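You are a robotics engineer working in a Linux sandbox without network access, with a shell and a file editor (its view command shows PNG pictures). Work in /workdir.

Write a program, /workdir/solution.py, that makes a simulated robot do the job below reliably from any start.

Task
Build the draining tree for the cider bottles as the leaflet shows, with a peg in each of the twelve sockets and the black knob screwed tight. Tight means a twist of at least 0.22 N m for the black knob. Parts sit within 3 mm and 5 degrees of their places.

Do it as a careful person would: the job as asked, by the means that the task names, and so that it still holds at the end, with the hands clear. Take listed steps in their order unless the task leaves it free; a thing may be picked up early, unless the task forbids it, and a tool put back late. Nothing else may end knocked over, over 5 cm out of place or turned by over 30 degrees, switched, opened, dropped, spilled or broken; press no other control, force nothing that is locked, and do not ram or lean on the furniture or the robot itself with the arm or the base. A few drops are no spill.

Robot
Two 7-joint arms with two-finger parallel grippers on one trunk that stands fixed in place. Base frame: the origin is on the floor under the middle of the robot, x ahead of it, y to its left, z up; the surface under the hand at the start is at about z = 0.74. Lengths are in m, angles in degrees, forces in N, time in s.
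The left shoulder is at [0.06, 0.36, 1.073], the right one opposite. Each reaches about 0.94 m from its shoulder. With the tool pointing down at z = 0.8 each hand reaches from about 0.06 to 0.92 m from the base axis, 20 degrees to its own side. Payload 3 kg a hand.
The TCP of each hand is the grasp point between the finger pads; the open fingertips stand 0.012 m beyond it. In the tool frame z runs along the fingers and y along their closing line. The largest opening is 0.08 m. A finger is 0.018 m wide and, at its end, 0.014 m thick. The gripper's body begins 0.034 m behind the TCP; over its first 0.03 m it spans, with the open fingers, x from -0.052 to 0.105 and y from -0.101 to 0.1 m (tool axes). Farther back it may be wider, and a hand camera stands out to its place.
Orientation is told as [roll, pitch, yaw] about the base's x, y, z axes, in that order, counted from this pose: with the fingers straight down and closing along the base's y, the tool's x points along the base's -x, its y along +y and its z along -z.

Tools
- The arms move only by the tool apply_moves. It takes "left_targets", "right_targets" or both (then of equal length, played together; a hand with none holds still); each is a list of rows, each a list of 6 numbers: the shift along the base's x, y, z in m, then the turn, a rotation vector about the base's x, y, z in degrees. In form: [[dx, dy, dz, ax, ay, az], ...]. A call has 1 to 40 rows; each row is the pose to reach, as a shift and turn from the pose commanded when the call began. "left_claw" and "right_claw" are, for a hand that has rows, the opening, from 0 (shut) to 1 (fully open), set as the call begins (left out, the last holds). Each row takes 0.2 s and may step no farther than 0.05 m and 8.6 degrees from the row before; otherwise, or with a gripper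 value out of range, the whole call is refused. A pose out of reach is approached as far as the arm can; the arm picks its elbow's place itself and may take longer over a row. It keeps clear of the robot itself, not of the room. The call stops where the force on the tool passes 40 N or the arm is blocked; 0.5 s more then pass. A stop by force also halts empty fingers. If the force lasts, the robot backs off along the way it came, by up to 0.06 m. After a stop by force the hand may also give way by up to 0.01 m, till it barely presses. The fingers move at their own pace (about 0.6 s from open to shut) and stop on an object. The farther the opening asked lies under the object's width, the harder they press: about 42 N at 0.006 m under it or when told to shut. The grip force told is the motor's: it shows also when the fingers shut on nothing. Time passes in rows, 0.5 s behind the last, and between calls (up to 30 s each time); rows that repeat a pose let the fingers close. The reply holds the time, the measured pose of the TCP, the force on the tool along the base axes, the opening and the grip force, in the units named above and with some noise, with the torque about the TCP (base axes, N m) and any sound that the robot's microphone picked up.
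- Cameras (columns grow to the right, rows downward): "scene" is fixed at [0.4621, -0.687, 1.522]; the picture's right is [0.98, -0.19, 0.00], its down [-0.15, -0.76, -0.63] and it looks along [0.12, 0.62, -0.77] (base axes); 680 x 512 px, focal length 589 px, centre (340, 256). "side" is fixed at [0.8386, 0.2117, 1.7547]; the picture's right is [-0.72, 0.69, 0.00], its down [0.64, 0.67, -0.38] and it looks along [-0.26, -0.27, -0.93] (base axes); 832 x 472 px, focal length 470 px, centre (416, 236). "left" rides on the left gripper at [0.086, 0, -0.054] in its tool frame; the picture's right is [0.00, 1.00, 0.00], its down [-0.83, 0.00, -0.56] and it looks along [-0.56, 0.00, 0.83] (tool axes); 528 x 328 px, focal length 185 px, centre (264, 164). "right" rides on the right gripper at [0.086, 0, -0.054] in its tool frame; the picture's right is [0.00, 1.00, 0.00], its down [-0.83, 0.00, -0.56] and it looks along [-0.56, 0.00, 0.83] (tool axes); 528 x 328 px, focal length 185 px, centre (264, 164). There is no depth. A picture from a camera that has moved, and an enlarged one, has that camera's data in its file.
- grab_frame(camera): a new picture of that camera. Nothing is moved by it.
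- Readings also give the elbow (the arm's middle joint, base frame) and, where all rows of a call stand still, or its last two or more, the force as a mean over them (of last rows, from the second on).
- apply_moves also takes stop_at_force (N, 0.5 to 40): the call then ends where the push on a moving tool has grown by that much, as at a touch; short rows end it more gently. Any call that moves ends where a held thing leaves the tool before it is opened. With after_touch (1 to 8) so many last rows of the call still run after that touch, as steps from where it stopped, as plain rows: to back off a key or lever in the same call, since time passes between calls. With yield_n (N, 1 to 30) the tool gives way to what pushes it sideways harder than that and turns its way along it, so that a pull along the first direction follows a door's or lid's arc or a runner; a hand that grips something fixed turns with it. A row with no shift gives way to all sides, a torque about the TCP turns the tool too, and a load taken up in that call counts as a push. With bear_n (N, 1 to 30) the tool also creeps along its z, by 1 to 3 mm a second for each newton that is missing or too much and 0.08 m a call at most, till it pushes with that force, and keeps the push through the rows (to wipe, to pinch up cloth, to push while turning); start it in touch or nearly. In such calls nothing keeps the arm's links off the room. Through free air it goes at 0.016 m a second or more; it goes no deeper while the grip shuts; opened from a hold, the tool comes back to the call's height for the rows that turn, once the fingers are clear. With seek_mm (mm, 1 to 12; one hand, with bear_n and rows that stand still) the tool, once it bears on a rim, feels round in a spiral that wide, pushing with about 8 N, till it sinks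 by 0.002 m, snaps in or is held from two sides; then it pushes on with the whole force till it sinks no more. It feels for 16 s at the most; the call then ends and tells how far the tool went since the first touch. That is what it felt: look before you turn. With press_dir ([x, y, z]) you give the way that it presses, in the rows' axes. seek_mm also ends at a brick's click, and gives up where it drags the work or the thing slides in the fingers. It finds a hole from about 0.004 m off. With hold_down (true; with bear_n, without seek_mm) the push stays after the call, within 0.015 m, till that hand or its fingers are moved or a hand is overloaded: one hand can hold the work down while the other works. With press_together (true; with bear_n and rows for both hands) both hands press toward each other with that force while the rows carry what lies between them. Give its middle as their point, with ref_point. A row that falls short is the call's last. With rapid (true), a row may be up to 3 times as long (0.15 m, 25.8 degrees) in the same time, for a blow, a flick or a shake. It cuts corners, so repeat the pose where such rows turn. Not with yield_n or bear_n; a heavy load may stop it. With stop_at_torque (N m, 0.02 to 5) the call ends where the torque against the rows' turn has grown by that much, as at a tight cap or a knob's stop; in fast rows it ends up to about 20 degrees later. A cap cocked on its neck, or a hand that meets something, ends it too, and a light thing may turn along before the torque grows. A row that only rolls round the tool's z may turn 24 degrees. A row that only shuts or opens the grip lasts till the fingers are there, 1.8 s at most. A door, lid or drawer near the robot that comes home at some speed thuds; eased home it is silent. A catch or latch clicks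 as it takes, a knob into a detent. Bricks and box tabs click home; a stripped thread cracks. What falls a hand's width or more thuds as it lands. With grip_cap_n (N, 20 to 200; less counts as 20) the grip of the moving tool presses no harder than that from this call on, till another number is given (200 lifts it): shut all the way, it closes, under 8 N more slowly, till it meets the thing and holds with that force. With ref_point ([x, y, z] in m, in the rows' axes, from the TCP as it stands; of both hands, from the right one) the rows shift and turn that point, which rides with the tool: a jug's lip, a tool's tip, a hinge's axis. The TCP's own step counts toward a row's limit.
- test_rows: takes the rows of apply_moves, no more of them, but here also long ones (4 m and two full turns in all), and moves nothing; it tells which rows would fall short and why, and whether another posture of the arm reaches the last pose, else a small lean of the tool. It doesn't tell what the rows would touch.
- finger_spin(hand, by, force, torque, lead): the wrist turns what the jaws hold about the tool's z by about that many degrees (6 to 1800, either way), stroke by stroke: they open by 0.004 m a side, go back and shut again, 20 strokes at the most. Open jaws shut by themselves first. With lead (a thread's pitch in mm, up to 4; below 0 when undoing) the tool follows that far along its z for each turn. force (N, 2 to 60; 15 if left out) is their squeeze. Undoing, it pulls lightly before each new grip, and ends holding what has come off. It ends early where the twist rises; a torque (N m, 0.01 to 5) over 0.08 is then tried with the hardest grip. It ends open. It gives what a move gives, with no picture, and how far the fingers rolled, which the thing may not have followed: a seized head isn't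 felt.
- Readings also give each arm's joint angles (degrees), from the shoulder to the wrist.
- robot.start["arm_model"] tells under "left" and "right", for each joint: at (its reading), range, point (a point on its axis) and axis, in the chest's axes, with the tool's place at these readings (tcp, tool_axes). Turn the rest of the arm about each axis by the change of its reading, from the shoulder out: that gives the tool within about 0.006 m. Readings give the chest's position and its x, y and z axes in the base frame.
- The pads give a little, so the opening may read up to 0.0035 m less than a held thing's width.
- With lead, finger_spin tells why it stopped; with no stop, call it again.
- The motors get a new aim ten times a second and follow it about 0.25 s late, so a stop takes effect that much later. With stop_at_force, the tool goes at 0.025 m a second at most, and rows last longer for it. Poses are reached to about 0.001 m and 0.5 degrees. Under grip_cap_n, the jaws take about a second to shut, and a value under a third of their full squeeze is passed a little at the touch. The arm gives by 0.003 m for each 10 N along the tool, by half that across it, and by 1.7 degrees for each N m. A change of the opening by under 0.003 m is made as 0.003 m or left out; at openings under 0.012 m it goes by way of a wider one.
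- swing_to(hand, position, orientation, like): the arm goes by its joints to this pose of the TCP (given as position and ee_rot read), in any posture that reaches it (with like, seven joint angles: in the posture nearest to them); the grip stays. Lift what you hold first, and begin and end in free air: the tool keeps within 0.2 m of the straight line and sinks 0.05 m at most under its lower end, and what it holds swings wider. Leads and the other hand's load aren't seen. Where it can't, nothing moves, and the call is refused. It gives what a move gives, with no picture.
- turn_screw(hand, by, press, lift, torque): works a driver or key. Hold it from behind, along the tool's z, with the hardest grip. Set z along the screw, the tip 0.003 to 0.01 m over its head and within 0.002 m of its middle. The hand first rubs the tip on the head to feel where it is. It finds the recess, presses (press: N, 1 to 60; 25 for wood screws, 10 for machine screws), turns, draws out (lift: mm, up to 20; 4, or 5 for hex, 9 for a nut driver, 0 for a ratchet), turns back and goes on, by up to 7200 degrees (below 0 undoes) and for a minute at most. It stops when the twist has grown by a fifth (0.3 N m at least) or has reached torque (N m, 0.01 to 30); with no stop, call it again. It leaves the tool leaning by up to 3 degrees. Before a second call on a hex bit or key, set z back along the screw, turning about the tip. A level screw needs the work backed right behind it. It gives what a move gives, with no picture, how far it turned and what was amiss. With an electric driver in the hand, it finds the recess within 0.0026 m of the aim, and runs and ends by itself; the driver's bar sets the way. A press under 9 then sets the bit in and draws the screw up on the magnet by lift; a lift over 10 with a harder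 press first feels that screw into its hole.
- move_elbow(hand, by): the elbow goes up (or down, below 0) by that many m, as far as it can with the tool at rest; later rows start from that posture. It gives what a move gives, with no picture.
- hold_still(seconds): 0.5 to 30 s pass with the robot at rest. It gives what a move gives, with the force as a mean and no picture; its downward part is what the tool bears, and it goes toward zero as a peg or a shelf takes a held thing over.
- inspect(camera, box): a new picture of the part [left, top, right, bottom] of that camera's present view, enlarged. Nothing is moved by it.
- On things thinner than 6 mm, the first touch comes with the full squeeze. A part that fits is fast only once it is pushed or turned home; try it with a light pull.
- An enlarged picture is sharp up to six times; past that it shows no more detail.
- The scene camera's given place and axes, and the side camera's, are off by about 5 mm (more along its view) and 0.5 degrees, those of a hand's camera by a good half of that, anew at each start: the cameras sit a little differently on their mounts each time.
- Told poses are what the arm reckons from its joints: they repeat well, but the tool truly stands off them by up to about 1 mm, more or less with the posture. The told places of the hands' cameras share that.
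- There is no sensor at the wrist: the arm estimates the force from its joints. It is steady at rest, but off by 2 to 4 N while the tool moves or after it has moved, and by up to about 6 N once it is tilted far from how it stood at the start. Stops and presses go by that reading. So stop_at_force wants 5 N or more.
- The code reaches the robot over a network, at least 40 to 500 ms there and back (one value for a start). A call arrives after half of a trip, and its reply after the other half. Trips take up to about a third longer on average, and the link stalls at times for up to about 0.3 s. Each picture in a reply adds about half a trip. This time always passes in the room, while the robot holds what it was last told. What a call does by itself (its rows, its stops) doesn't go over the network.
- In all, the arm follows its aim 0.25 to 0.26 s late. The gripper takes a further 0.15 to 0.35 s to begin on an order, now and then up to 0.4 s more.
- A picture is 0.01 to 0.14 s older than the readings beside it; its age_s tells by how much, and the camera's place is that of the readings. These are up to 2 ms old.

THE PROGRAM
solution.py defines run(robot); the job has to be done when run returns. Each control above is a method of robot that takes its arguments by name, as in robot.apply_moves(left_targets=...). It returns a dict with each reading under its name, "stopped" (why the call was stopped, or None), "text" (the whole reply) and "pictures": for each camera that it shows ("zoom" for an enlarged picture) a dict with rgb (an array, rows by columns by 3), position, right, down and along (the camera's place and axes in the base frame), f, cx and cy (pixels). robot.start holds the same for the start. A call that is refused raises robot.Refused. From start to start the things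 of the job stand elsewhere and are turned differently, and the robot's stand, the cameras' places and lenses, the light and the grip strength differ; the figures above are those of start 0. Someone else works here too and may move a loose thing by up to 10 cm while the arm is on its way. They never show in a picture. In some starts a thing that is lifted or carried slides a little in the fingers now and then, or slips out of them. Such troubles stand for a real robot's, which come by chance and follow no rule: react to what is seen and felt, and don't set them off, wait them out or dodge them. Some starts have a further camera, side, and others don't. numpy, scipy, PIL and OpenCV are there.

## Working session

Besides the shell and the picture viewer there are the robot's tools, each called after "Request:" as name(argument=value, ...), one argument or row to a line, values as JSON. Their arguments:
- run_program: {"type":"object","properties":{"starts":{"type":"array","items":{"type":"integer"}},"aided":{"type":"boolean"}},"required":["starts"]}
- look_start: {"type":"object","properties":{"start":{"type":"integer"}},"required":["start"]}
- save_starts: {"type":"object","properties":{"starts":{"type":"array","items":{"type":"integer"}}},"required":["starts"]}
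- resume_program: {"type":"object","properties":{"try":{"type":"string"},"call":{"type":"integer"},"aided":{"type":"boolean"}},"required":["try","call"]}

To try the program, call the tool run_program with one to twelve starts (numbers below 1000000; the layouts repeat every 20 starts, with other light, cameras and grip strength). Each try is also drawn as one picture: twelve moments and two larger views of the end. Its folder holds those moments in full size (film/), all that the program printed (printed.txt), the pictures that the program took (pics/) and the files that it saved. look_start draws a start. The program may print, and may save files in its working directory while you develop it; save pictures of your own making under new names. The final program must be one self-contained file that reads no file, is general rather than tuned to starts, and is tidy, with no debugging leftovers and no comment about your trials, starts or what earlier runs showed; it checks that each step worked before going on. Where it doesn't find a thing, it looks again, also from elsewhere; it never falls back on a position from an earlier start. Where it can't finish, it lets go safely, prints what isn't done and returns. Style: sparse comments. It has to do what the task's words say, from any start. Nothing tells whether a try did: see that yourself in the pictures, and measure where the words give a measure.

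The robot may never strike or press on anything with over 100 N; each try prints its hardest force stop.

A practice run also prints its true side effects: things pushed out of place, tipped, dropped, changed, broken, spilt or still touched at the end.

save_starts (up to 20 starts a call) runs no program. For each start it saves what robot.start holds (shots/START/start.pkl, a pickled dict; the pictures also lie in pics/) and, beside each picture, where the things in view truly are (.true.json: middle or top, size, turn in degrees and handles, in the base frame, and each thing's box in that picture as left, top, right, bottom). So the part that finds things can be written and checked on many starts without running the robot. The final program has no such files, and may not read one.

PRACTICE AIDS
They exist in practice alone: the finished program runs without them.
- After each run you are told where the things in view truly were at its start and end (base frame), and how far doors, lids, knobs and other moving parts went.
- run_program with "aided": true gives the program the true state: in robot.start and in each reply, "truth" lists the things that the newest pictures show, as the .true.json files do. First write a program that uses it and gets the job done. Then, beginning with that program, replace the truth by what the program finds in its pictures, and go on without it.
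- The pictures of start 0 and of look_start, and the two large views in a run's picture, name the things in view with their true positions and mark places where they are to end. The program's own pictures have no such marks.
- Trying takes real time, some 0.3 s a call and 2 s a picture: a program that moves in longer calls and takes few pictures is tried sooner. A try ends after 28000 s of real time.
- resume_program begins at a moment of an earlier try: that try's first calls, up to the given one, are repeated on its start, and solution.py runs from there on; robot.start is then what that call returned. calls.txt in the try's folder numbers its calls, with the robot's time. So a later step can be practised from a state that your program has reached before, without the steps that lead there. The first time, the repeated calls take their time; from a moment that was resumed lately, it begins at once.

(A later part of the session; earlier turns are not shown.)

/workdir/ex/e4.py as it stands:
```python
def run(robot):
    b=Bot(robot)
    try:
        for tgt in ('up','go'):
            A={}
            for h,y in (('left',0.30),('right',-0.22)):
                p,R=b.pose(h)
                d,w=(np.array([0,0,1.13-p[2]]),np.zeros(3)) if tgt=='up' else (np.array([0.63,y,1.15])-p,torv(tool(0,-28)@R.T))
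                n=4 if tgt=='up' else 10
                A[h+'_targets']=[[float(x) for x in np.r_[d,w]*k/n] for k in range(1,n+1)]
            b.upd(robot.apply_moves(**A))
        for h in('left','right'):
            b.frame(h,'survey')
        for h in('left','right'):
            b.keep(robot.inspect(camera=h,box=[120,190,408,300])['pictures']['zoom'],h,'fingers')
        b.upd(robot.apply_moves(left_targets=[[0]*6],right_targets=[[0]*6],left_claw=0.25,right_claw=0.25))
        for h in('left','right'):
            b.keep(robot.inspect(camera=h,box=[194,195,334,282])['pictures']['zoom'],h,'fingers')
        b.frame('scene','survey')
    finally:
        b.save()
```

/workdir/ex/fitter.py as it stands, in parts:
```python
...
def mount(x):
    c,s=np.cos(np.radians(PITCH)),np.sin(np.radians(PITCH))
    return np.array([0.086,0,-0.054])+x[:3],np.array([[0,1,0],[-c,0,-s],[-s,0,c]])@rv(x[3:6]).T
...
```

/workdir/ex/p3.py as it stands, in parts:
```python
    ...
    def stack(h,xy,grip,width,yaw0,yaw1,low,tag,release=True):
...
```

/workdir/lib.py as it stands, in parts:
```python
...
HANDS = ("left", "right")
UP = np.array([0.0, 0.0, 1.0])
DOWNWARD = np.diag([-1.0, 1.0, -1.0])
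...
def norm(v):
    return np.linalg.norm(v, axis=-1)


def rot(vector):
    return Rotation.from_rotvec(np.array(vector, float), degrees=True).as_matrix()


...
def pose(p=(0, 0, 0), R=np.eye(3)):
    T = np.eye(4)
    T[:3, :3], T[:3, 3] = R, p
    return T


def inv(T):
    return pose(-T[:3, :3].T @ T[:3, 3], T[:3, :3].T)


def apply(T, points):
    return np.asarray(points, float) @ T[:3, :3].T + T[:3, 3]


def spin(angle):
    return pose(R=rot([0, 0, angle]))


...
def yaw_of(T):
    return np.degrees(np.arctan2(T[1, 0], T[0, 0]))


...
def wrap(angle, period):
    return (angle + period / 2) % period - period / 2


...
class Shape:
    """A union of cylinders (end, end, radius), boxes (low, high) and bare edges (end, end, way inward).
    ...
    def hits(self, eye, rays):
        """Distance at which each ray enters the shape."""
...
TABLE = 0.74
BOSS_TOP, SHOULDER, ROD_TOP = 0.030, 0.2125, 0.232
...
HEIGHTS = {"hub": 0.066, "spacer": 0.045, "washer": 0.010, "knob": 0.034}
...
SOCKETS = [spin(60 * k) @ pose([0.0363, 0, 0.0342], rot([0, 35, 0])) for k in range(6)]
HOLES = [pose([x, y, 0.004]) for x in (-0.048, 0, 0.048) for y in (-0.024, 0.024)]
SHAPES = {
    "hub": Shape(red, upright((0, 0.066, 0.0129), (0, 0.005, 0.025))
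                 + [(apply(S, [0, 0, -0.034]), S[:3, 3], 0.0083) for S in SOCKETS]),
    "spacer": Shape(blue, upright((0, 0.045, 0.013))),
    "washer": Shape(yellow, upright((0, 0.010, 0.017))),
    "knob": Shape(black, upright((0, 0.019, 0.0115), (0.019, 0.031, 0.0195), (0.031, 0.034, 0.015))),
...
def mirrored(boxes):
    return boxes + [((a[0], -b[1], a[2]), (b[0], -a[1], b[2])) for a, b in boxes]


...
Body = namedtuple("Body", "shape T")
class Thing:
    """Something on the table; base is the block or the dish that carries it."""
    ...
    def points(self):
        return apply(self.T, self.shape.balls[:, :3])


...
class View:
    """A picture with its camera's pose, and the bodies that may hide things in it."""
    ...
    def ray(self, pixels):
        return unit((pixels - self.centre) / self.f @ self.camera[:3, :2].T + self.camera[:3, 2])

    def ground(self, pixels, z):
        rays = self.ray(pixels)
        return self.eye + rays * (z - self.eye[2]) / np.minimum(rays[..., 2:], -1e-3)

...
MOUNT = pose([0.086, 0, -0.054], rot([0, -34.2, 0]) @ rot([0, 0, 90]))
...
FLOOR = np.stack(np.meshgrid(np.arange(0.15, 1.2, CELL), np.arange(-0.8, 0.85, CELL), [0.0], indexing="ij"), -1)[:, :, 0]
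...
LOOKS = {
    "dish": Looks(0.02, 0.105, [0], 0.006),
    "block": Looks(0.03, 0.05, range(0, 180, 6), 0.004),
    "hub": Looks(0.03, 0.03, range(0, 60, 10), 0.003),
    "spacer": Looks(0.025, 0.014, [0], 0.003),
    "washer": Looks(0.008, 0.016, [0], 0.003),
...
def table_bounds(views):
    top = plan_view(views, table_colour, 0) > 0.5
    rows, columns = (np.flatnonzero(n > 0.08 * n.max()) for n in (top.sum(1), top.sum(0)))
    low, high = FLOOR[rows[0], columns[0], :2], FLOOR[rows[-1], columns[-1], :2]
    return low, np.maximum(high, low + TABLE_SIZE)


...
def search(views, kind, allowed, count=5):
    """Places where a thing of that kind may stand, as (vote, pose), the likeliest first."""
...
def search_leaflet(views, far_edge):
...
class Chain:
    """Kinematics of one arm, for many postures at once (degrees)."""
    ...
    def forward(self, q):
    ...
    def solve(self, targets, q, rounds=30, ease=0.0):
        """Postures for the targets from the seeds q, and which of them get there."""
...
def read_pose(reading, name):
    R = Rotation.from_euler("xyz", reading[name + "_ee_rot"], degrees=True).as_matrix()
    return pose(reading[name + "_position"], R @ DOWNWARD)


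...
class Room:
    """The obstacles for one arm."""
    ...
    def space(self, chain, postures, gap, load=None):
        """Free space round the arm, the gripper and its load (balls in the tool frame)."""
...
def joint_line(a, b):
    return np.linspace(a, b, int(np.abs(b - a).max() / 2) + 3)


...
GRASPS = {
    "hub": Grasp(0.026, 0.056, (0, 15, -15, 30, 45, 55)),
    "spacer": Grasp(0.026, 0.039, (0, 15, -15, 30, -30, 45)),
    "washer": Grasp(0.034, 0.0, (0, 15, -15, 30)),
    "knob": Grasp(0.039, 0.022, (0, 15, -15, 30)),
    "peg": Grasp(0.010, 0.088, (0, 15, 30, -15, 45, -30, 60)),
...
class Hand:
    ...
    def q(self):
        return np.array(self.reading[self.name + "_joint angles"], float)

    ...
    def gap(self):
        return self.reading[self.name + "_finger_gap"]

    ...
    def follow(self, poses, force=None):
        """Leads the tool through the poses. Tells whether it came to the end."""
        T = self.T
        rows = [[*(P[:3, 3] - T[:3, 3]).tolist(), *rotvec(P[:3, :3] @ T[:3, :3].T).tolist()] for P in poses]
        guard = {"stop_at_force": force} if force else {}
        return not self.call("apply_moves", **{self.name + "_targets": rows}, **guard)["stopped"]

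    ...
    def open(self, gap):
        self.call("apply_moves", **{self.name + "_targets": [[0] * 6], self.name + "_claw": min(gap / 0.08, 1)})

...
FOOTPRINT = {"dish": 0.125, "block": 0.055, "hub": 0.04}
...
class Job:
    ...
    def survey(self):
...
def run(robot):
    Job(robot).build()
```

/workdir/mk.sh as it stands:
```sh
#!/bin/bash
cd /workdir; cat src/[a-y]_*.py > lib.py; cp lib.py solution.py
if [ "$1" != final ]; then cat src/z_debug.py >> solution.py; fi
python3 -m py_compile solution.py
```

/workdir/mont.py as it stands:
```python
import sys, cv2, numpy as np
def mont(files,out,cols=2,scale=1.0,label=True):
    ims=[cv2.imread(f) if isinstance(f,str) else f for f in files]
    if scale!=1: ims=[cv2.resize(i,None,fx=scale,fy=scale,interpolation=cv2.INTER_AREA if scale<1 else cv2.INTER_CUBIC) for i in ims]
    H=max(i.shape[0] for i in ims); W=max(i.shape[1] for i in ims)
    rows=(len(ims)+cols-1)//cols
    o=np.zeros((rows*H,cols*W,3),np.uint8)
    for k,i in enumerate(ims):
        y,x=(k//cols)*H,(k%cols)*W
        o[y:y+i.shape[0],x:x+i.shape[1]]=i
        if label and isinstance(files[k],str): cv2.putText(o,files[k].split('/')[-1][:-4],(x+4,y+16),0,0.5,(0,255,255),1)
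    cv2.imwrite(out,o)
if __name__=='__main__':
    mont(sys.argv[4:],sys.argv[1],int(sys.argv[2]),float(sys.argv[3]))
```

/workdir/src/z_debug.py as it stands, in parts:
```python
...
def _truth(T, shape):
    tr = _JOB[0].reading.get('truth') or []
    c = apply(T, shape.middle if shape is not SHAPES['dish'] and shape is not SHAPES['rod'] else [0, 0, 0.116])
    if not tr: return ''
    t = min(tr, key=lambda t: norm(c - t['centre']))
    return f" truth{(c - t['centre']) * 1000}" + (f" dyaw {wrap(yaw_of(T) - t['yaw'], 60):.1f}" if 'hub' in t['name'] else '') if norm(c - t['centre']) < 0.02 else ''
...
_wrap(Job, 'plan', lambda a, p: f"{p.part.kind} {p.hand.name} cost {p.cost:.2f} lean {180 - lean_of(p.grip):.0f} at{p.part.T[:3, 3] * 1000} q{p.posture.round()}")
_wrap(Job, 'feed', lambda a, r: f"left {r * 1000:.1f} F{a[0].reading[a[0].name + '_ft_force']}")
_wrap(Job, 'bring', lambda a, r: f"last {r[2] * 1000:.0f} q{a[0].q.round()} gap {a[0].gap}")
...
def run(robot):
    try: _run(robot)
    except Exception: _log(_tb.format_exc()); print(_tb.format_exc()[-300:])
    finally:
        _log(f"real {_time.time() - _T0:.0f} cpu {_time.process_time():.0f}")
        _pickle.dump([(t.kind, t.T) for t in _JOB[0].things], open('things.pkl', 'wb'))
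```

```bash
cd /workdir; sed -i "s|    tr = _JOB\[0\].reading.get('truth') or \[\]|    tr = _JOB[0].reading.get('truth') or []\n    if len(shape.edges): return ''|" src/z_debug.py; sed -i "s|_log(_tb.format_exc()); print(_tb.format_exc()\[-300:\])|_log('CRASH', ' < '.join(f'{f.name}:{f.lineno}' for f in _tb.extract_tb(_sys.exc_info()[2])[::-1] if f.name != 'g'), repr(_sys.exc_info()[1])); print('CRASH')|" src/z_debug.py; ./mk.sh
cat > t8.py <<'E'
from dbg import *
import os
os.makedirs('lay',exist_ok=True)
for s in range(20,30):
    V=survey(s)[:2]
    lo,hi=table_bounds(V); ok=((FLOOR[...,:2]>lo)&(FLOOR[...,:2]<hi)).all(-1)
    T,sc=search_leaflet(V,hi[0]); out=f'{s} {lo} {hi} leaf {sc:.2f} {T[:2,3]} {hi[0]-T[0,3]:.2f}'; th=[('leaflet',T)]
    for v in V: v.blockers+=[Body(SHAPES['leaflet'],T)]
    for k in LOOKS:
        f=search(V,k,ok); n=2 if k in('hub','block') else 1
        out+=f' | {k} '+' '.join(f'{a:.2f}' for a,_ in f[:n+1]); th+=[(k,T) for _,T in f[:n]]
        for _,T in f[:n]: ok&=norm(FLOOR[...,:2]-T[:2,3])>FOOTPRINT.get(k,0.02)
        if k=='dish':
            for v in V: v.blockers+=[Body(SHAPES['rod'],f[0][1])]
    print(out); pickle.dump(dict(things=th,near=lo[0]),open(f'lay/{s-20}.pkl','wb'))
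E
python3 t8.py
cat > mock.py <<'E'
import sys,os,pickle,importlib.util,numpy as np
import lib as L
from lib import *
COL=dict(hub=(130,35,30),spacer=(40,55,90),washer=(200,170,70),knob=(45,46,48),peg=(185,150,115),dish=(205,200,182),rod=(130,128,120),block=(145,120,92),leaflet=(180,172,155))
class Refused(Exception): pass
class Mock:
    Refused=Refused
    def __init__(s,n,events=None):
        s.start=pickle.load(open(f'/workdir/shots/{n}/start.pkl','rb')); lay=pickle.load(open(f'/workdir/lay/{n}.pkl','rb')); s.near=lay['near']
        s.th=[]; s.t=0; s.rng=np.random.default_rng(n); s.events=events; s.worst=1; s.nspin=0; s.picks=0
        for k,T in lay['things']:
            t=Thing(k,T); s.th.append(t)
            if k=='dish': s.dish=t; s.th.append(Thing('rod',T,t))
            if k=='block': s.th+=[Thing('peg',T@H,t) for H in HOLES]
        s.ch={h:Chain(s.start,h) for h in HANDS}; s.q={h:np.array(s.start[h+'_joint angles'],float) for h in HANDS}
        s.gap={h:0.08 for h in HANDS}; s.held={h:None for h in HANDS}; s.hold={}
        s.mount={h:pose(MOUNT[:3,3]+s.rng.normal(0,0.002,3),rot(s.rng.normal(0,0.17,3))@MOUNT[:3,:3]) for h in HANDS}
    def T(s,h): return s.ch[h].forward(s.q[h][None])[0][0]
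    def reply(s,stopped=None,**k):
        r=dict(stopped=stopped,text='',time_s=s.t,**k)
        for h in HANDS:
            T=s.T(h); r[h+'_position']=T[:3,3].round(4).tolist(); r[h+'_ee_rot']=Rotation.from_matrix(T[:3,:3]@DOWNWARD).as_euler('xyz',degrees=True).round(1).tolist()
            r[h+'_joint angles']=s.q[h].round(1).tolist(); r[h+'_finger_gap']=s.gap[h]; r[h+'_ft_force']=[0,0,0]
        return r
    def setq(s,h,q):
        s.q[h]=q
        if s.held[h]: s.held[h].T=s.T(h)@s.hold[h]
    def watch(s,h,qs,what):
        f=Room([t for t in s.th if t is not s.held[h]],s.near+0.72).space(s.ch[h],np.array(qs),s.gap[h]).min()
        if f<-0.0015: print(f'  mock: {h} touches something in {what} at t={s.t:.0f}: {f*1000:.1f}')
    def stack_top(s,p): return TABLE+BOSS_TOP+sum(HEIGHTS[t.kind] for t in s.th if t.kind in HEIGHTS and t.base is s.dish and t is not p)
    def sunk(s,p):
        if p.kind=='peg':
            for hub in [t for t in s.th if t.kind=='hub' and t.base is s.dish]:
                for S in SOCKETS:
                    for e in(0,0.11):
                        x=apply(inv(hub.T@S),apply(p.T,[0,0,e]))
                        if norm(x[:2])<0.007 and -0.04<x[2]<0: return (-x[2]-(0.03 if norm(x[:2])<0.0025 else 0)),hub
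        elif norm((p.T-s.dish.T)[:2,3])<0.012:
            z=min(p.T[2,3],apply(p.T,[0,0,HEIGHTS[p.kind]])[2]); off=norm((p.T-s.dish.T)[:2,3])
            return (TABLE+ROD_TOP if off>0.003 else TABLE+SHOULDER if off>0.0015 and p.kind!='knob' else s.stack_top(p)+0.008*(p.kind=='knob'))-z,s.dish
        return TABLE-p.points[:,2].min()-0.0005,None
    def apply_moves(s,stop_at_force=None,**k):
        h='left' if 'left_targets' in k else 'right'; rows=np.array(k[h+'_targets'],float); assert len(rows)<=40
        d=np.diff(np.vstack([np.zeros(6),rows]),axis=0); assert norm(d[:,:3]).max()<=0.05
        if h+'_claw' in k:
            g=k[h+'_claw']*0.08; p=s.held[h]
            if p and g>s.gap[h]:
                s.held[h]=None; _,p.base=s.sunk(p)
                if p.base is s.dish: p.T=pose([*s.dish.T[:2,3],s.stack_top(p)])@spin(yaw_of(p.T))
            elif not p:
                for t in s.th:
                    if t.kind in GRASPS and g<GRASPS[t.kind].width<s.gap[h]:
                        x=apply(inv(s.T(h)),apply(t.T,np.outer(np.linspace(0,HEIGHTS.get(t.kind,0.11),40),UP)))
                        m=(np.abs(x[:,0])<0.009)&(np.abs(x[:,1])<s.gap[h]/2)&(np.abs(x[:,2]-0.003)<0.009)
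                        if m.any(): s.held[h]=t; s.hold[h]=pose([0,-x[m,1].mean(),0])@inv(s.T(h))@t.T; t.base=None; g=GRASPS[t.kind].width-0.001; s.picks+=1; break
            else: g=s.gap[h]
            s.gap[h]=g
        T0=s.T(h); qs=[s.q[h]]; prev=np.zeros(6)
        for r in rows:
            for f in np.linspace(0,1,(int(norm((r-prev)[:3])/0.001) if stop_at_force and s.held[h] else 0)+2)[1:]:
                x=prev+(r-prev)*f; q,ok=s.ch[h].solve(pose(T0[:3,3]+x[:3],rot(x[3:])@T0[:3,:3])[None],s.q[h][None],5)
                b=s.sunk(s.held[h])[0] if s.held[h] else 0
                old=s.q[h]; s.setq(h,q[0])
                if s.held[h] and s.sunk(s.held[h])[0]>max(b,0.0005)+1e-4: s.setq(h,old); s.watch(h,qs,'rows'); return s.reply('force')
            if not ok[0]: print('  mock: row out of reach',s.t)
            prev=r; qs.append(s.q[h]); s.t+=0.2
        s.watch(h,qs,'rows'); s.t+=0.5
        if s.events: s.events(s,h,'rows')
        return s.reply()
    def swing_to(s,hand,position,orientation,like):
        s.watch(hand,joint_line(s.q[hand],np.array(like)),'swing'); s.t+=1+np.abs(s.q[hand]-like).max()/50; s.setq(hand,np.array(like))
        if s.events: s.events(s,hand,'swing')
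        return s.reply()
    def finger_spin(s,hand,**k):
        s.nspin+=1; s.t+=60; s.apply_moves(**{hand+'_targets':[[0]*6],hand+'_claw':0.7})
        return s.reply('the twist at the wrist rose to the torque asked for' if s.nspin>2 else None)
    def render(s,h,box):
        z=528/(box[2]-box[0]); P=dict(rgb=np.zeros((328,528,3)),f=185.1*z,cx=(264-box[0])*z,cy=(164-box[1])*z)
        T=s.T(h); v=View(P,T@s.mount[h]); uv=np.stack(np.meshgrid(np.arange(528)+.5,np.arange(328)+.5),-1).reshape(-1,2); R=v.ray(uv)
        g=v.ground(uv,TABLE); dist=norm(g-v.eye); on=(g[:,0]>s.near)&(g[:,0]<s.near+0.72)&(g[:,1]>-0.6)&(g[:,1]<0.7)
        im=np.where(on[:,None],[85.,105,118],[150.,135,110]); y=s.gap[h]/2
        B=[(t.shape,t.T,COL[t.kind]) for t in s.th]+[(Shape(None,boxes=mirrored([((-.0087,y,-.00605),(.0087,y+.00817,.009)),((.008,y,-.00605),(.00871,y+.00933,.009))])),T,(50,50,50)),
           (Shape(None,boxes=mirrored([((-.0086,y+.00817,-.036),(.0086,y+.014,.009))])+[((-.02,-.1,-.11),(.02,.1,-.034))],spacing=0.05),T,(210,210,210))]
        for sh,Tb,c in B:
            e=apply(inv(Tb),v.eye); r=R@Tb[:3,:3]; i=np.flatnonzero(norm(np.cross(r,sh.middle-e))<sh.radius)
            if len(i): d=sh.hits(e,r[i]); m=(d<dist[i])&(d>0); dist[i[m]]=d[m]; im[i[m]]=c
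        P['rgb']=np.clip(cv2.GaussianBlur(im.reshape(328,528,3),(0,0),0.8)+s.rng.normal(0,2,(328,528,3)),0,255).astype(np.uint8); return P
    def grab_frame(s,camera): return s.reply(pictures={camera:s.render(camera,[0,0,528,328])})
    def inspect(s,camera,box): return s.reply(pictures={'zoom':s.render(camera,box)})
    def verdict(s):
        on=[t for t in s.th if t.base is s.dish and t.kind!='rod']; on.sort(key=lambda t:t.T[2,3]); hubs=[t for t in on if t.kind=='hub']
        return ' '.join(t.kind for t in on)+f" pegs {[sum(t.base is h for t in s.th) for h in hubs]} stagger {wrap(yaw_of(hubs[-1].T)-yaw_of(hubs[0].T)-30,60) if hubs else 0:.1f} t={s.t:.0f}"
def go(n,events=None,tag=''):
    d=f'/workdir/mk/{n}{tag}'; os.system(f'rm -rf {d}'); os.makedirs(d); os.chdir(d)
    sp=importlib.util.spec_from_file_location('sol','/workdir/solution.py'); m=importlib.util.module_from_spec(sp); sp.loader.exec_module(m)
    r=Mock(n,events); m.run(r); print(n,tag,r.verdict(),open('log.txt').read().split('\n')[-2]); os.system("grep -h 'CRASH\\|TROUBLE' log.txt | cut -c1-220 | head -5")
if __name__=='__main__':
    for n in sys.argv[1:]: go(int(n))
E
export OMP_NUM_THREADS=1 OPENBLAS_NUM_THREADS=1; time python3 mock.py 0; cut -c1-170 mk/0/log.txt | head -30
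```

```text
20 [ 0.36 -0.64] [1.07 0.65] leaf 0.67 [0.85 0.01] 0.22 | dish 0.93 0.21 | block 0.79 0.69 0.55 | hub 0.49 0.43 0.23 | spacer 0.80 0.78 | washer 0.63 0.61 | knob 0.40 0.27
21 [ 0.31 -0.6 ] [1.03 0.7 ] leaf 0.65 [ 0.77 -0.06] 0.26 | dish 0.92 0.18 | block 0.84 0.60 0.45 | hub 0.66 0.49 0.22 | spacer 0.67 0.66 | washer 0.59 0.57 | knob 0.65 0.28
22 [ 0.41 -0.64] [1.11 0.65] leaf 0.70 [0.91 0.04] 0.20 | dish 0.92 0.21 | block 0.70 0.68 0.58 | hub 0.65 0.55 0.23 | spacer 0.72 0.71 | washer 0.45 0.41 | knob 0.67 0.40
23 [ 0.26 -0.54] [0.97 0.74] leaf 0.58 [0.73 0.09] 0.24 | dish 0.93 0.29 | block 0.73 0.59 0.46 | hub 0.51 0.47 0.31 | spacer 0.70 0.70 | washer 0.47 0.45 | knob 0.65 0.31
24 [ 0.31 -0.64] [1.03 0.64] leaf 0.69 [0.81 0.09] 0.22 | dish 0.94 0.23 | block 0.81 0.74 0.48 | hub 0.51 0.48 0.30 | spacer 0.79 0.78 | washer 0.81 0.81 | knob 0.62 0.31
25 [ 0.31 -0.55] [1.03 0.74] leaf 0.67 [0.8  0.08] 0.22 | dish 0.93 0.20 | block 0.81 0.72 0.46 | hub 0.60 0.55 0.20 | spacer 0.77 0.76 | washer 0.52 0.47 | knob 0.66 0.35
26 [ 0.23 -0.54] [0.93 0.74] leaf 0.71 [0.7  0.04] 0.24 | dish 0.92 0.27 | block 0.67 0.64 0.38 | hub 0.69 0.69 0.25 | spacer 0.68 0.66 | washer 0.41 0.40 | knob 0.43 0.32
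27 [ 0.26 -0.69] [0.98 0.6 ] leaf 0.63 [0.76 0.  ] 0.22 | dish 0.93 0.24 | block 0.76 0.76 0.43 | hub 0.60 0.55 0.41 | spacer 0.82 0.82 | washer 0.53 0.53 | knob 0.48 0.28
28 [ 0.36 -0.54] [1.07 0.74] leaf 0.67 [0.83 0.08] 0.24 | dish 0.93 0.24 | block 0.71 0.66 0.53 | hub 0.56 0.50 0.22 | spacer 0.77 0.74 | washer 0.60 0.60 | knob 0.64 0.48
29 [ 0.31 -0.54] [1.03 0.75] leaf 0.65 [0.81 0.07] 0.22 | dish 0.93 0.19 | block 0.75 0.68 0.41 | hub 0.60 0.53 0.22 | spacer 0.76 0.72 | washer 0.42 0.38 | knob 0.63 0.41
[28|36] plan: TROUBLE no hand can take a peg to its place
[28|36] CRASH plan:1098 < install:1202 < add_pegs:1224 < build:1229 < run:1240 < run:1298 Trouble('no hand can take a peg to its place')
  mock: right touches something in rows at t=25: -32.0
  mock: right touches something in rows at t=25: -33.9
  mock: right touches something in rows at t=28: -33.9
CRASH
0  hub pegs [0] stagger -30.0 t=28 [28|36] real 15 cpu 16
[8|7]   fit#1 mount_from_pads pads share 1.00 d[ 0.4 -0.3 -0.8] r[-0.  0. -0.] at[-0.2  0.4 -1.2]
[8|10]   fit#2 mount_from_pads pads share 1.00 d[-0.   0.3 -0.3] r[ 0.  -0.1 -0.1] at[-2.5 -2.1  1.5]
[8|13]   fit#3 settle dish share 0.98 d[-0.5 -0.4 -0.1] r[-0.  0. -0.] at[601.3 -20.4 739.9]
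[8|14]   fit#4 settle block share 0.93 d[-0.7  0.5  0.1] r[-0.  0. -0.] at[ 494.7 -251.9  740.1]
[8|15]   fit#5 settle block share 0.99 d[-0.   0.9 -0. ] r[ 0. -0.  0.] at[601.1 236.2 740. ]
[8|16]   fit#6 settle hub share 1.00 d[-1.4 -0.3 -0.3] r[0.1 0.  0. ] at[749.3 196.4 739.7]
[8|17]   fit#7 settle hub share 1.00 d[-0.6  0.  -0.2] r[-0.  0. -0.] at[ 783.6 -366.6  739.8]
[8|18]   fit#8 settle spacer share 1.00 d[0.2 0.4 0. ] r[-0.  0. -0.] at[410.4 373.  740. ]
[8|19]   fit#9 settle washer share 1.00 d[ 1.2  0.  -0. ] r[ 0.  0. -0.] at[ 435.4 -370.3  740. ]
[8|20]   fit#10 settle knob share 1.00 d[ 0.9 -0.4  0.1] r[-0.  0.  0.] at[ 661.4 -396.4  740.1]
[8|20] survey (array([ 0.4, -0.6]), array([1.1, 0.7])) leaflet[854.  12.] dish[601.3 -20.4] rod[0. 0.] block[ 494.7 -251.9] block[601.1 236.2] hub[749.3 196.4] hub[ 783.6
[8|20] plan hub right cost 0.23 lean 0 at[ 783.6 -366.6  740. ] q[ -0.  43.  -0.  83.   0.  55. -45.] cpu 0.3
[15|26]   fit#11 settle hub share 1.00 d[-0.8  0.8 -0.1] r[-0.1  0.1 -0. ] at[ 784.  -366.2  739.9]
[17|28]   grip gap 0.024999999999999998
[20|31]   fit#12 measure_hold hub share 1.00 d[-0.1  0.   0. ] r[ 0.1  0.  -0.1] at[601.3 -20.3 997. ]
[20|31]   fit#13 measure_rod rod+dish share 0.87 d[ 0.3 -0.   0. ] r[-0. -0.  0.] at[    0.9    -0.  -1000.2]
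[20|31] bring last 0 q[ 30.  17.   2.  99.  -1.  64. -28.] gap 0.024999999999999998 cpu 0.5
[25|34]   right apply_moves force  p[601.7 -20.6 825.9] gap 0.024999999999999998
[25|34] feed left -0.1 F[0, 0, 0] cpu 0.3
[28|36] plan: TROUBLE no hand can take a peg to its place
[28|36] CRASH plan:1098 < install:1202 < add_pegs:1224 < build:1229 < run:1240 < run:1298 Trouble('no hand can take a peg to its place')
[28|36] real 15 cpu 16
real	0m15.611s
user	0m15.162s
sys	0m0.454s
```

```bash
cd /workdir && wc -l src/*.py mock.py && cat src/n_job.py
```

```text
   77 src/a_math.py
  211 src/b_shapes.py
  239 src/c_vision.py
   73 src/k_kin.py
  149 src/l_plan.py
  100 src/m_hand.py
  391 src/n_job.py
   62 src/z_debug.py
   99 mock.py
 1401 total


# ---------------------------------------------------------------- the job

COUNTS = {"dish": 1, "block": 2, "hub": 2, "spacer": 1, "washer": 1, "knob": 1}
FOOTPRINT = {"dish": 0.125, "block": 0.055, "hub": 0.04}
LOOKOUTS = [(0.63, 0.26), (0.52, 0.12), (0.68, 0.42), (0.48, 0.4), (0.7, 0.15)]
TURNS = np.arange(0, 360, 15)
KNOB_TORQUE = 0.45
THREAD_START = 0.008

Plan = namedtuple("Plan", "cost hand part grip posture")
# pose of the part when home, height over it at which the part meets the rod or socket, what carries it,
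# and the period of the turns about its axis that are as good (0 for any)
Seat = namedtuple("Seat", "T entry base period")


def level(T, z):
    return pose([T[0, 3], T[1, 3], z]) @ spin(yaw_of(T))


class Job:
    def __init__(self, robot):
        self.robot, self.reading = robot, dict(robot.start)
        self.hands = [Hand(robot, name, self.reading) for name in HANDS]
        self.things, self.stack = [], []
        self.dish = self.rod = self.bounds = None

    # ---- what is where

    def loose(self, kind):
        return [t for t in self.things if t.kind == kind and not self.on_tree(t) and not self.in_hand(t)]

    def in_hand(self, thing):
        return any(hand.held is thing for hand in self.hands)

    def on_tree(self, thing):
        return thing.base is not None and (thing.base is self.dish or self.on_tree(thing.base))

    def carried(self, thing):
        """The thing and all that it carries."""
        return [thing] + [c for t in self.things if t.base is thing for c in self.carried(t)]

    def shift(self, thing, T):
        motion = T @ inv(thing.T)
        for t in self.carried(thing):
            t.T = motion @ t.T

    def room(self, hand):
        other = self.hands[hand is self.hands[0]]
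        links = link_balls(other.chain.forward(other.q[None])[1])[0]
        grip = apply(other.T, [(0, y, z) for y in (-0.06, 0, 0.06) for z in (-0.05, -0.13)] + [(0.06, 0, -0.06)])
        balls = np.pad(np.vstack([links, grip]), ((0, 0), (0, 1)), constant_values=LINK_RADIUS)
        parked = np.abs(other.q - other.parking).max() < 20
        return Room([t for t in self.things if t is not hand.held], self.bounds[1][0], balls if parked else balls[:0])

    # ---- looking

    def view(self, hand, points=None, margin=0.01):
        picture = hand.picture(points, margin)
        return View(picture, hand.camera(), hand.gain, [Body(gripper(hand.gap), hand.T)] + self.things)

    def calibrate(self, hand):
        """Finds the hand camera's colour cast and its true place on the gripper."""
        view = self.view(hand)
        hand.gain = white_balance(view)
        best = 0
        for gap in (0.08, 0.05, 0.025):
            hand.open(gap)
            picture = hand.picture(pads(hand.gap).edges[:, :2].reshape(-1, 3) @ hand.T[:3, :3].T + hand.T[:3, 3])
            mount, share = mount_from_pads(picture, hand.gap, hand.gain)
            if share > best:
                best, hand.mount = share, mount
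            if best > 0.7:
                break
        if best < 0.4:
            raise Trouble(f"the {hand.name} camera doesn't show the fingers clearly")

    def settle(self, view, thing, reach=0.008):
        """Fits a thing that stands upright near its known pose. Tells whether it is there."""
        group = self.carried(thing)
        view = view.without(*group)
        hub = thing.kind == "hub"
        yaws = range(-12, 13, 4) if hub else range(-4, 5, 2) if thing.kind == "block" else [0]
        T, _ = sweep([view], thing.shape, [thing.T @ spin(a) for a in yaws], grid(reach, 0.0015))
        sigma = [0.003, 0.003, 0.0007, 0.2, 0.2, 5 if len(yaws) > 1 else 1e-6]
        motion, share = fit([view], [(thing.shape, T)], sigma, T)
        if share > 0.45:
            self.shift(thing, level(motion @ T, thing.T[2, 3]))
        return share > 0.45

    def free_cells(self, ignored):
        low, high = self.bounds
        cells = ((FLOOR[..., :2] > low) & (FLOOR[..., :2] < high)).all(-1)
        for t in self.things:
            if t.kind in FOOTPRINT and t is not ignored and not self.in_hand(t):
                cells &= norm(FLOOR[..., :2] - t.T[:2, 3]) > FOOTPRINT[t.kind]
        return cells

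    def spot(self, thing, views):
        """Searches the views, a dict by hand, for the thing and makes sure of it in a closer picture."""
        clear = {hand: view.without(*self.carried(thing)) for hand, view in views.items()}
        before = thing.T
        for score, T in search(list(clear.values()), thing.kind, self.free_cells(thing))[:3]:
            if score < 0.15:
                break
            self.shift(thing, T)
            for hand in sorted(clear, key=lambda h: norm(clear[h].eye - T[:3, 3])):
                if clear[hand].sees(thing.points).mean() > 0.4:
                    if self.settle(self.view(hand, thing.points, 0.015), thing):
                        return True
        self.shift(thing, before)
        return False

    def lookout(self, hand, x, y):
        return hand.posture_for(pose([x, y * hand.side, 1.15], tool(0, -28)))

    def find(self, thing, first):
        """Looks for the thing from one place after another."""
        for x, y in LOOKOUTS:
            for hand in sorted(self.hands, key=lambda h: h is not first):
                posture = self.lookout(hand, x, y)
                if posture is not None:
                    self.go(hand, posture)
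                    if self.spot(thing, {hand: self.view(hand)}):
                        return
        raise Trouble(f"the {thing.kind} is nowhere to be seen")

    def survey(self):
        for hand in self.hands:
            hand.move(pose([0, 0, max(SAFE_HEIGHT - hand.T[2, 3], 0)]) @ hand.T)
        for hand in sorted(self.hands, key=lambda h: h.side * h.T[1, 3]):
            hand.swing(self.lookout(hand, *LOOKOUTS[0]))
        for hand in self.hands:
            self.calibrate(hand)
        views = {hand: self.view(hand) for hand in self.hands}
        self.bounds = table_bounds(list(views.values()))
        leaflet, score = search_leaflet(list(views.values()), self.bounds[1][0])
        found, missing = [Thing("leaflet", leaflet)] if score > 0.3 else [], []
        for kind, count in COUNTS.items():
            for _ in range(count):
                for view in views.values():
                    view.blockers += found
                self.things += found
                found = self.new_things(kind)
                if not self.spot(found[0], views):
                    missing.append(found[0])
        for thing in missing:
            self.find(thing, self.hands[0])

    def new_things(self, kind):
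        thing = Thing(kind, pose([0, 0, -1]))
        extra = []
        if kind == "dish":
            self.dish, self.rod = thing, Thing("rod", thing.T, thing)
            extra = [self.rod]
        elif kind == "block":
            extra = [Thing("peg", thing.T @ hole, thing) for hole in HOLES]
        return [thing] + extra

    def notice_moves(self, hand):
        """Looks over the table for things that no longer stand where they did. Tells if there were any."""
        view, moved = self.view(hand), False
        for thing in [t for kind in COUNTS for t in self.loose(kind)]:
            clear = view.without(*self.carried(thing))
            if clear.sees(thing.points).mean() > 0.7:
                band = LOOKS[thing.kind].band
                if sweep([clear], thing.shape, [thing.T], grid(0.006, 0.002), band)[1] < 0.25:
                    before = thing.T
                    moved |= self.spot(thing, {hand: view}) and norm((thing.T - before)[:3, 3]) > 0.008
        return moved

    def measure_hold(self, view, hand):
        """Finds how the held part sits in the fingers now."""
        part, tool_axes = hand.held, hand.T[:3, :3]
        view = view.without(part)
        T, _ = sweep([view], part.shape, [part.T], grid(0.012, 0.001, part.T[:3, 2], (0, 0, 0))[::25])
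        sigma = [0.0015, 0.0004, 0.0015, 0.3, 1.5, 0.3]
        motion, share = fit([view], [(part.shape, T)], sigma, hand.T)
        if share < 0.4:
            raise Trouble(f"the {part.kind} doesn't sit in the fingers as it should")
        part.T = motion @ T
        hand.hold = inv(hand.T) @ part.T

    def measure_rod(self, view):
        bodies = [self.rod, self.dish] + self.stack[-2:]
        view = view.without(*bodies)
        top = self.dish.T @ rise(ROD_TOP)
        motion, share = fit([view], [(b.shape, b.T) for b in bodies], [0.002, 0.002, 0.0007, 0.2, 0.2, 0.3], top,
                            (0.004, 0.003, 0.002, 0.001, 0.0006))
        if share > 0.4:
            self.shift(self.dish, pose([*(motion @ top - top)[:2, 3], 0]) @ self.dish.T)
        return share > 0.4

    # ---- moving

    def go(self, hand, posture):
        """Takes the hand to a posture, clear of all things and with the other hand out of the way."""
        other = self.hands[hand is self.hands[0]]
        if np.abs(other.q - other.parking).max() > 20:
            self.travel(other, other.parking)
        self.travel(hand, posture)

    def travel(self, hand, posture):
        load = None
        if hand.held:
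            balls = hand.held.shape.balls[::3]
            load = np.column_stack([apply(hand.hold, balls[:, :3]), balls[:, 3]])
        way = route(hand.chain, self.room(hand), hand.q, posture, hand.gap, load, hand.rest)
        if way is None:
            raise Trouble("there is no free way for the arm")
        for stop in way:
            hand.swing(stop)

    def rate_seat(self, hand, room, kind, seat, grip, turns):
        """Costs and postures for bringing a part to its seat, and how far above it the part is let go."""
        gap = GRASPS[kind].width + CLEARANCE
        last = 0.0 if kind == "peg" else lowest_on_rod(self.rod, seat.T, grip, gap)
        strokes = place_strokes(seat.T, grip, turns, seat.entry, last)
        cost, postures = rate_strokes(hand.chain, hand.q, room, strokes, gap)
        return cost + 15 * last + 10 * (last > 0.075), postures, last

    def plan(self, parts, seat):
        """The hand, part and grip that are best for both picking up and putting in."""
        kind, best = parts[0].kind, Plan(np.inf, *[None] * 4)
        gap = GRASPS[kind].width + CLEARANCE
        turns = TURNS if len(parts) < 3 else TURNS[::2]
        for tilt in GRASPS[kind].tilts:
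            grip = grip_pose(kind, tilt)
            for hand in self.hands:
                base = abs(tilt) / 40 + 0.5 * (tilt < 0) + 0.3 * (np.abs(hand.q - hand.parking).max() < 20)
                if base > best.cost:
                    continue
                room = self.room(hand)
                place = base + self.rate_seat(hand, room, kind, seat, grip, TURNS)[0]
                if place.min() >= best.cost:
                    continue
                if seat.period:
                    place = np.array([place[wrap(TURNS - a, seat.period) == 0].min() for a in turns])
                else:
                    place = place.min()
                for part in parts:
                    pick, postures = rate_strokes(hand.chain, hand.q, room, pick_strokes(part, grip, turns), gap)
                    total = pick + place - 0.1 * sum(p.base is part.base for p in parts)
                    k = total.argmin()
                    if total[k] < best.cost:
                        best = Plan(total[k], hand, part, spin(turns[k]) @ grip, postures[k])
        if best.hand is None:
            raise Trouble(f"no hand can take a {kind} to its place")
        return best

    # ---- picking up and putting in

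    def check_grip(self, hand):
        part = hand.held
        if hand.gap < GRASPS[part.kind].width - 0.006:
            hand.held = None
            raise Trouble(f"the {part.kind} isn't in the fingers")

    def pick(self, plan):
        """Takes the planned part. Returns False if the plan is out of date."""
        hand, part, grip = plan.hand, plan.part, plan.grip
        self.go(hand, plan.posture)
        hand.open(GRASPS[part.kind].width + CLEARANCE)
        if self.notice_moves(hand):
            return False
        high = hand.T
        hand.move(rise(HOVER) @ part.T @ grip)
        ground = part.base or part
        view = self.view(hand, np.vstack([part.points, ground.points]))
        if not self.settle(view, ground):
            hand.move(high)
            self.find(ground, hand)
            return False
        if not hand.slide(part.T @ grip, UP, 10):
            hand.move(high)
            raise Trouble(f"the fingers met something over the {part.kind}")
        hand.open(0)
        hold = inv(hand.T) @ part.T
        hand.held, hand.hold, part.base = part, pose([0, -hold[1, 3], 0]) @ hold, None
        self.check_grip(hand)
        hand.move(rise(high[2, 3] - hand.T[2, 3]) @ hand.T)
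        self.check_grip(hand)
        return True

    def bring(self, hand, locate):
        """Takes the held part in front of its seat. Returns the seat, the tool's pose there and the last height."""
        part = hand.held
        for _ in range(4):
            seat, grip = locate(), inv(hand.hold)
            turns = np.arange(0, 360, seat.period or 15)
            cost, postures, last = self.rate_seat(hand, self.room(hand), part.kind, seat, grip, turns)
            if not np.isfinite(cost.min()):
                raise Trouble(f"the {part.kind} can't be brought to its place in this grip")
            turn = spin(turns[cost.argmin()])
            self.go(hand, postures[cost.argmin()])
            self.check_grip(hand)
            target = seat.base.points if part.kind == "peg" else apply(self.dish.T, [[0, 0, ROD_TOP - 0.05]])
            view = self.view(hand, np.vstack([part.points, target] + [t.points for t in self.stack[-1:]]))
            self.measure_hold(view, hand)
            if not (self.settle(view, seat.base) if part.kind == "peg" else self.measure_rod(view)):
                self.find(self.dish, hand)
                continue
            seat = locate()
            return seat, seat.T @ turn @ inv(hand.hold), last
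        raise Trouble("the place on the tree isn't seen clearly")

    def feed(self, hand, goal, axis, overshoot):
        """Pushes gently along axis to goal, feeling round where the part catches on an edge."""
        sideways = np.array([hand.T[:3, 1], np.cross(axis, hand.T[:3, 1])])
        rings = [r * np.array([np.cos(a), np.sin(a)]) for r, n in ((0, 1), (0.0013, 6), (0.0026, 8))
                 for a in np.arange(n) * 2 * np.pi / n]
        centre, deepest, tries = np.zeros(2), np.inf, 0
        while tries < len(rings):
            offset = centre + rings[tries]
            hand.slide(pose(offset @ sideways - overshoot * axis) @ goal, axis, 10)
            left = (hand.T[:3, 3] - goal[:3, 3]) @ axis
            if left < 0.003:
                return left
            if left < deepest - 0.004:
                centre, deepest, tries = offset, left, 0
            tries += 1
            hand.move(pose(0.003 * axis) @ hand.T)
        raise Trouble(f"the {hand.held.kind} doesn't go in")

    def insert(self, hand, locate):
        part = hand.held
        seat, home, last = self.bring(hand, locate)
        axis = seat.T[:3, 2]
        if part.kind == "knob":
            last = THREAD_START
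        hand.move(pose((seat.entry + 0.012) * axis) @ home)
        hand.slide(pose((seat.entry + 0.004) * axis) @ home, axis, None)
        self.feed(hand, pose(last * axis) @ home, axis, 0.005 if last < 0.001 or part.kind == "knob" else 0)
        self.check_grip(hand)
        hand.held = None
        part.T, part.base = home @ hand.hold, seat.base
        if part.kind == "knob":
            self.tighten(hand)
        hand.open(GRASPS[part.kind].width + CLEARANCE)
        hand.move(pose((seat.entry + LEAD) * axis) @ home)
        return part

    def tighten(self, hand):
        for _ in range(6):
            reply = hand.call("finger_spin", hand=hand.name, by=1800, force=15, torque=KNOB_TORQUE, lead=1.25)
            if "torque" in (reply["stopped"] or ""):
                return
        raise Trouble("the knob doesn't come tight")

    def install(self, kind, locate):
        for _ in range(6):
            plan = self.plan(self.loose(kind), locate())
            if self.pick(plan):
                return plan.hand, self.insert(plan.hand, locate)
        raise Trouble(f"no {kind} could be taken")

    # ---- the leaflet's steps

    def thread(self, kind, staggered=False):
        height = BOSS_TOP + sum(HEIGHTS[t.kind] for t in self.stack)

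        def locate():
            yaw = yaw_of(self.stack[0].T) + 30 if staggered else 0
            T = pose(self.dish.T[:3, 3] + height * UP) @ spin(yaw)
            return Seat(T, ROD_TOP - height, self.dish, 60 if staggered else 0)

        hand, part = self.install(kind, locate)
        part.T = level(part.T, TABLE + height)
        self.stack.append(part)
        return hand, part

    def add_pegs(self, hub):
        for socket in sorted(SOCKETS, key=lambda S: -(hub.T @ S)[0, 3]):
            self.install("peg", lambda: Seat(hub.T @ socket @ rise(-SOCKET_DEPTH), SOCKET_DEPTH, hub, 0))

    def build(self):
        self.survey()
        _, lower = self.thread("hub")
        self.add_pegs(lower)
        self.thread("spacer")
        _, upper = self.thread("hub", staggered=True)
        self.thread("washer")
        self.thread("knob")
        self.add_pegs(upper)
        for hand in self.hands:
            self.travel(hand, hand.parking)


def run(robot):
    Job(robot).build()
```

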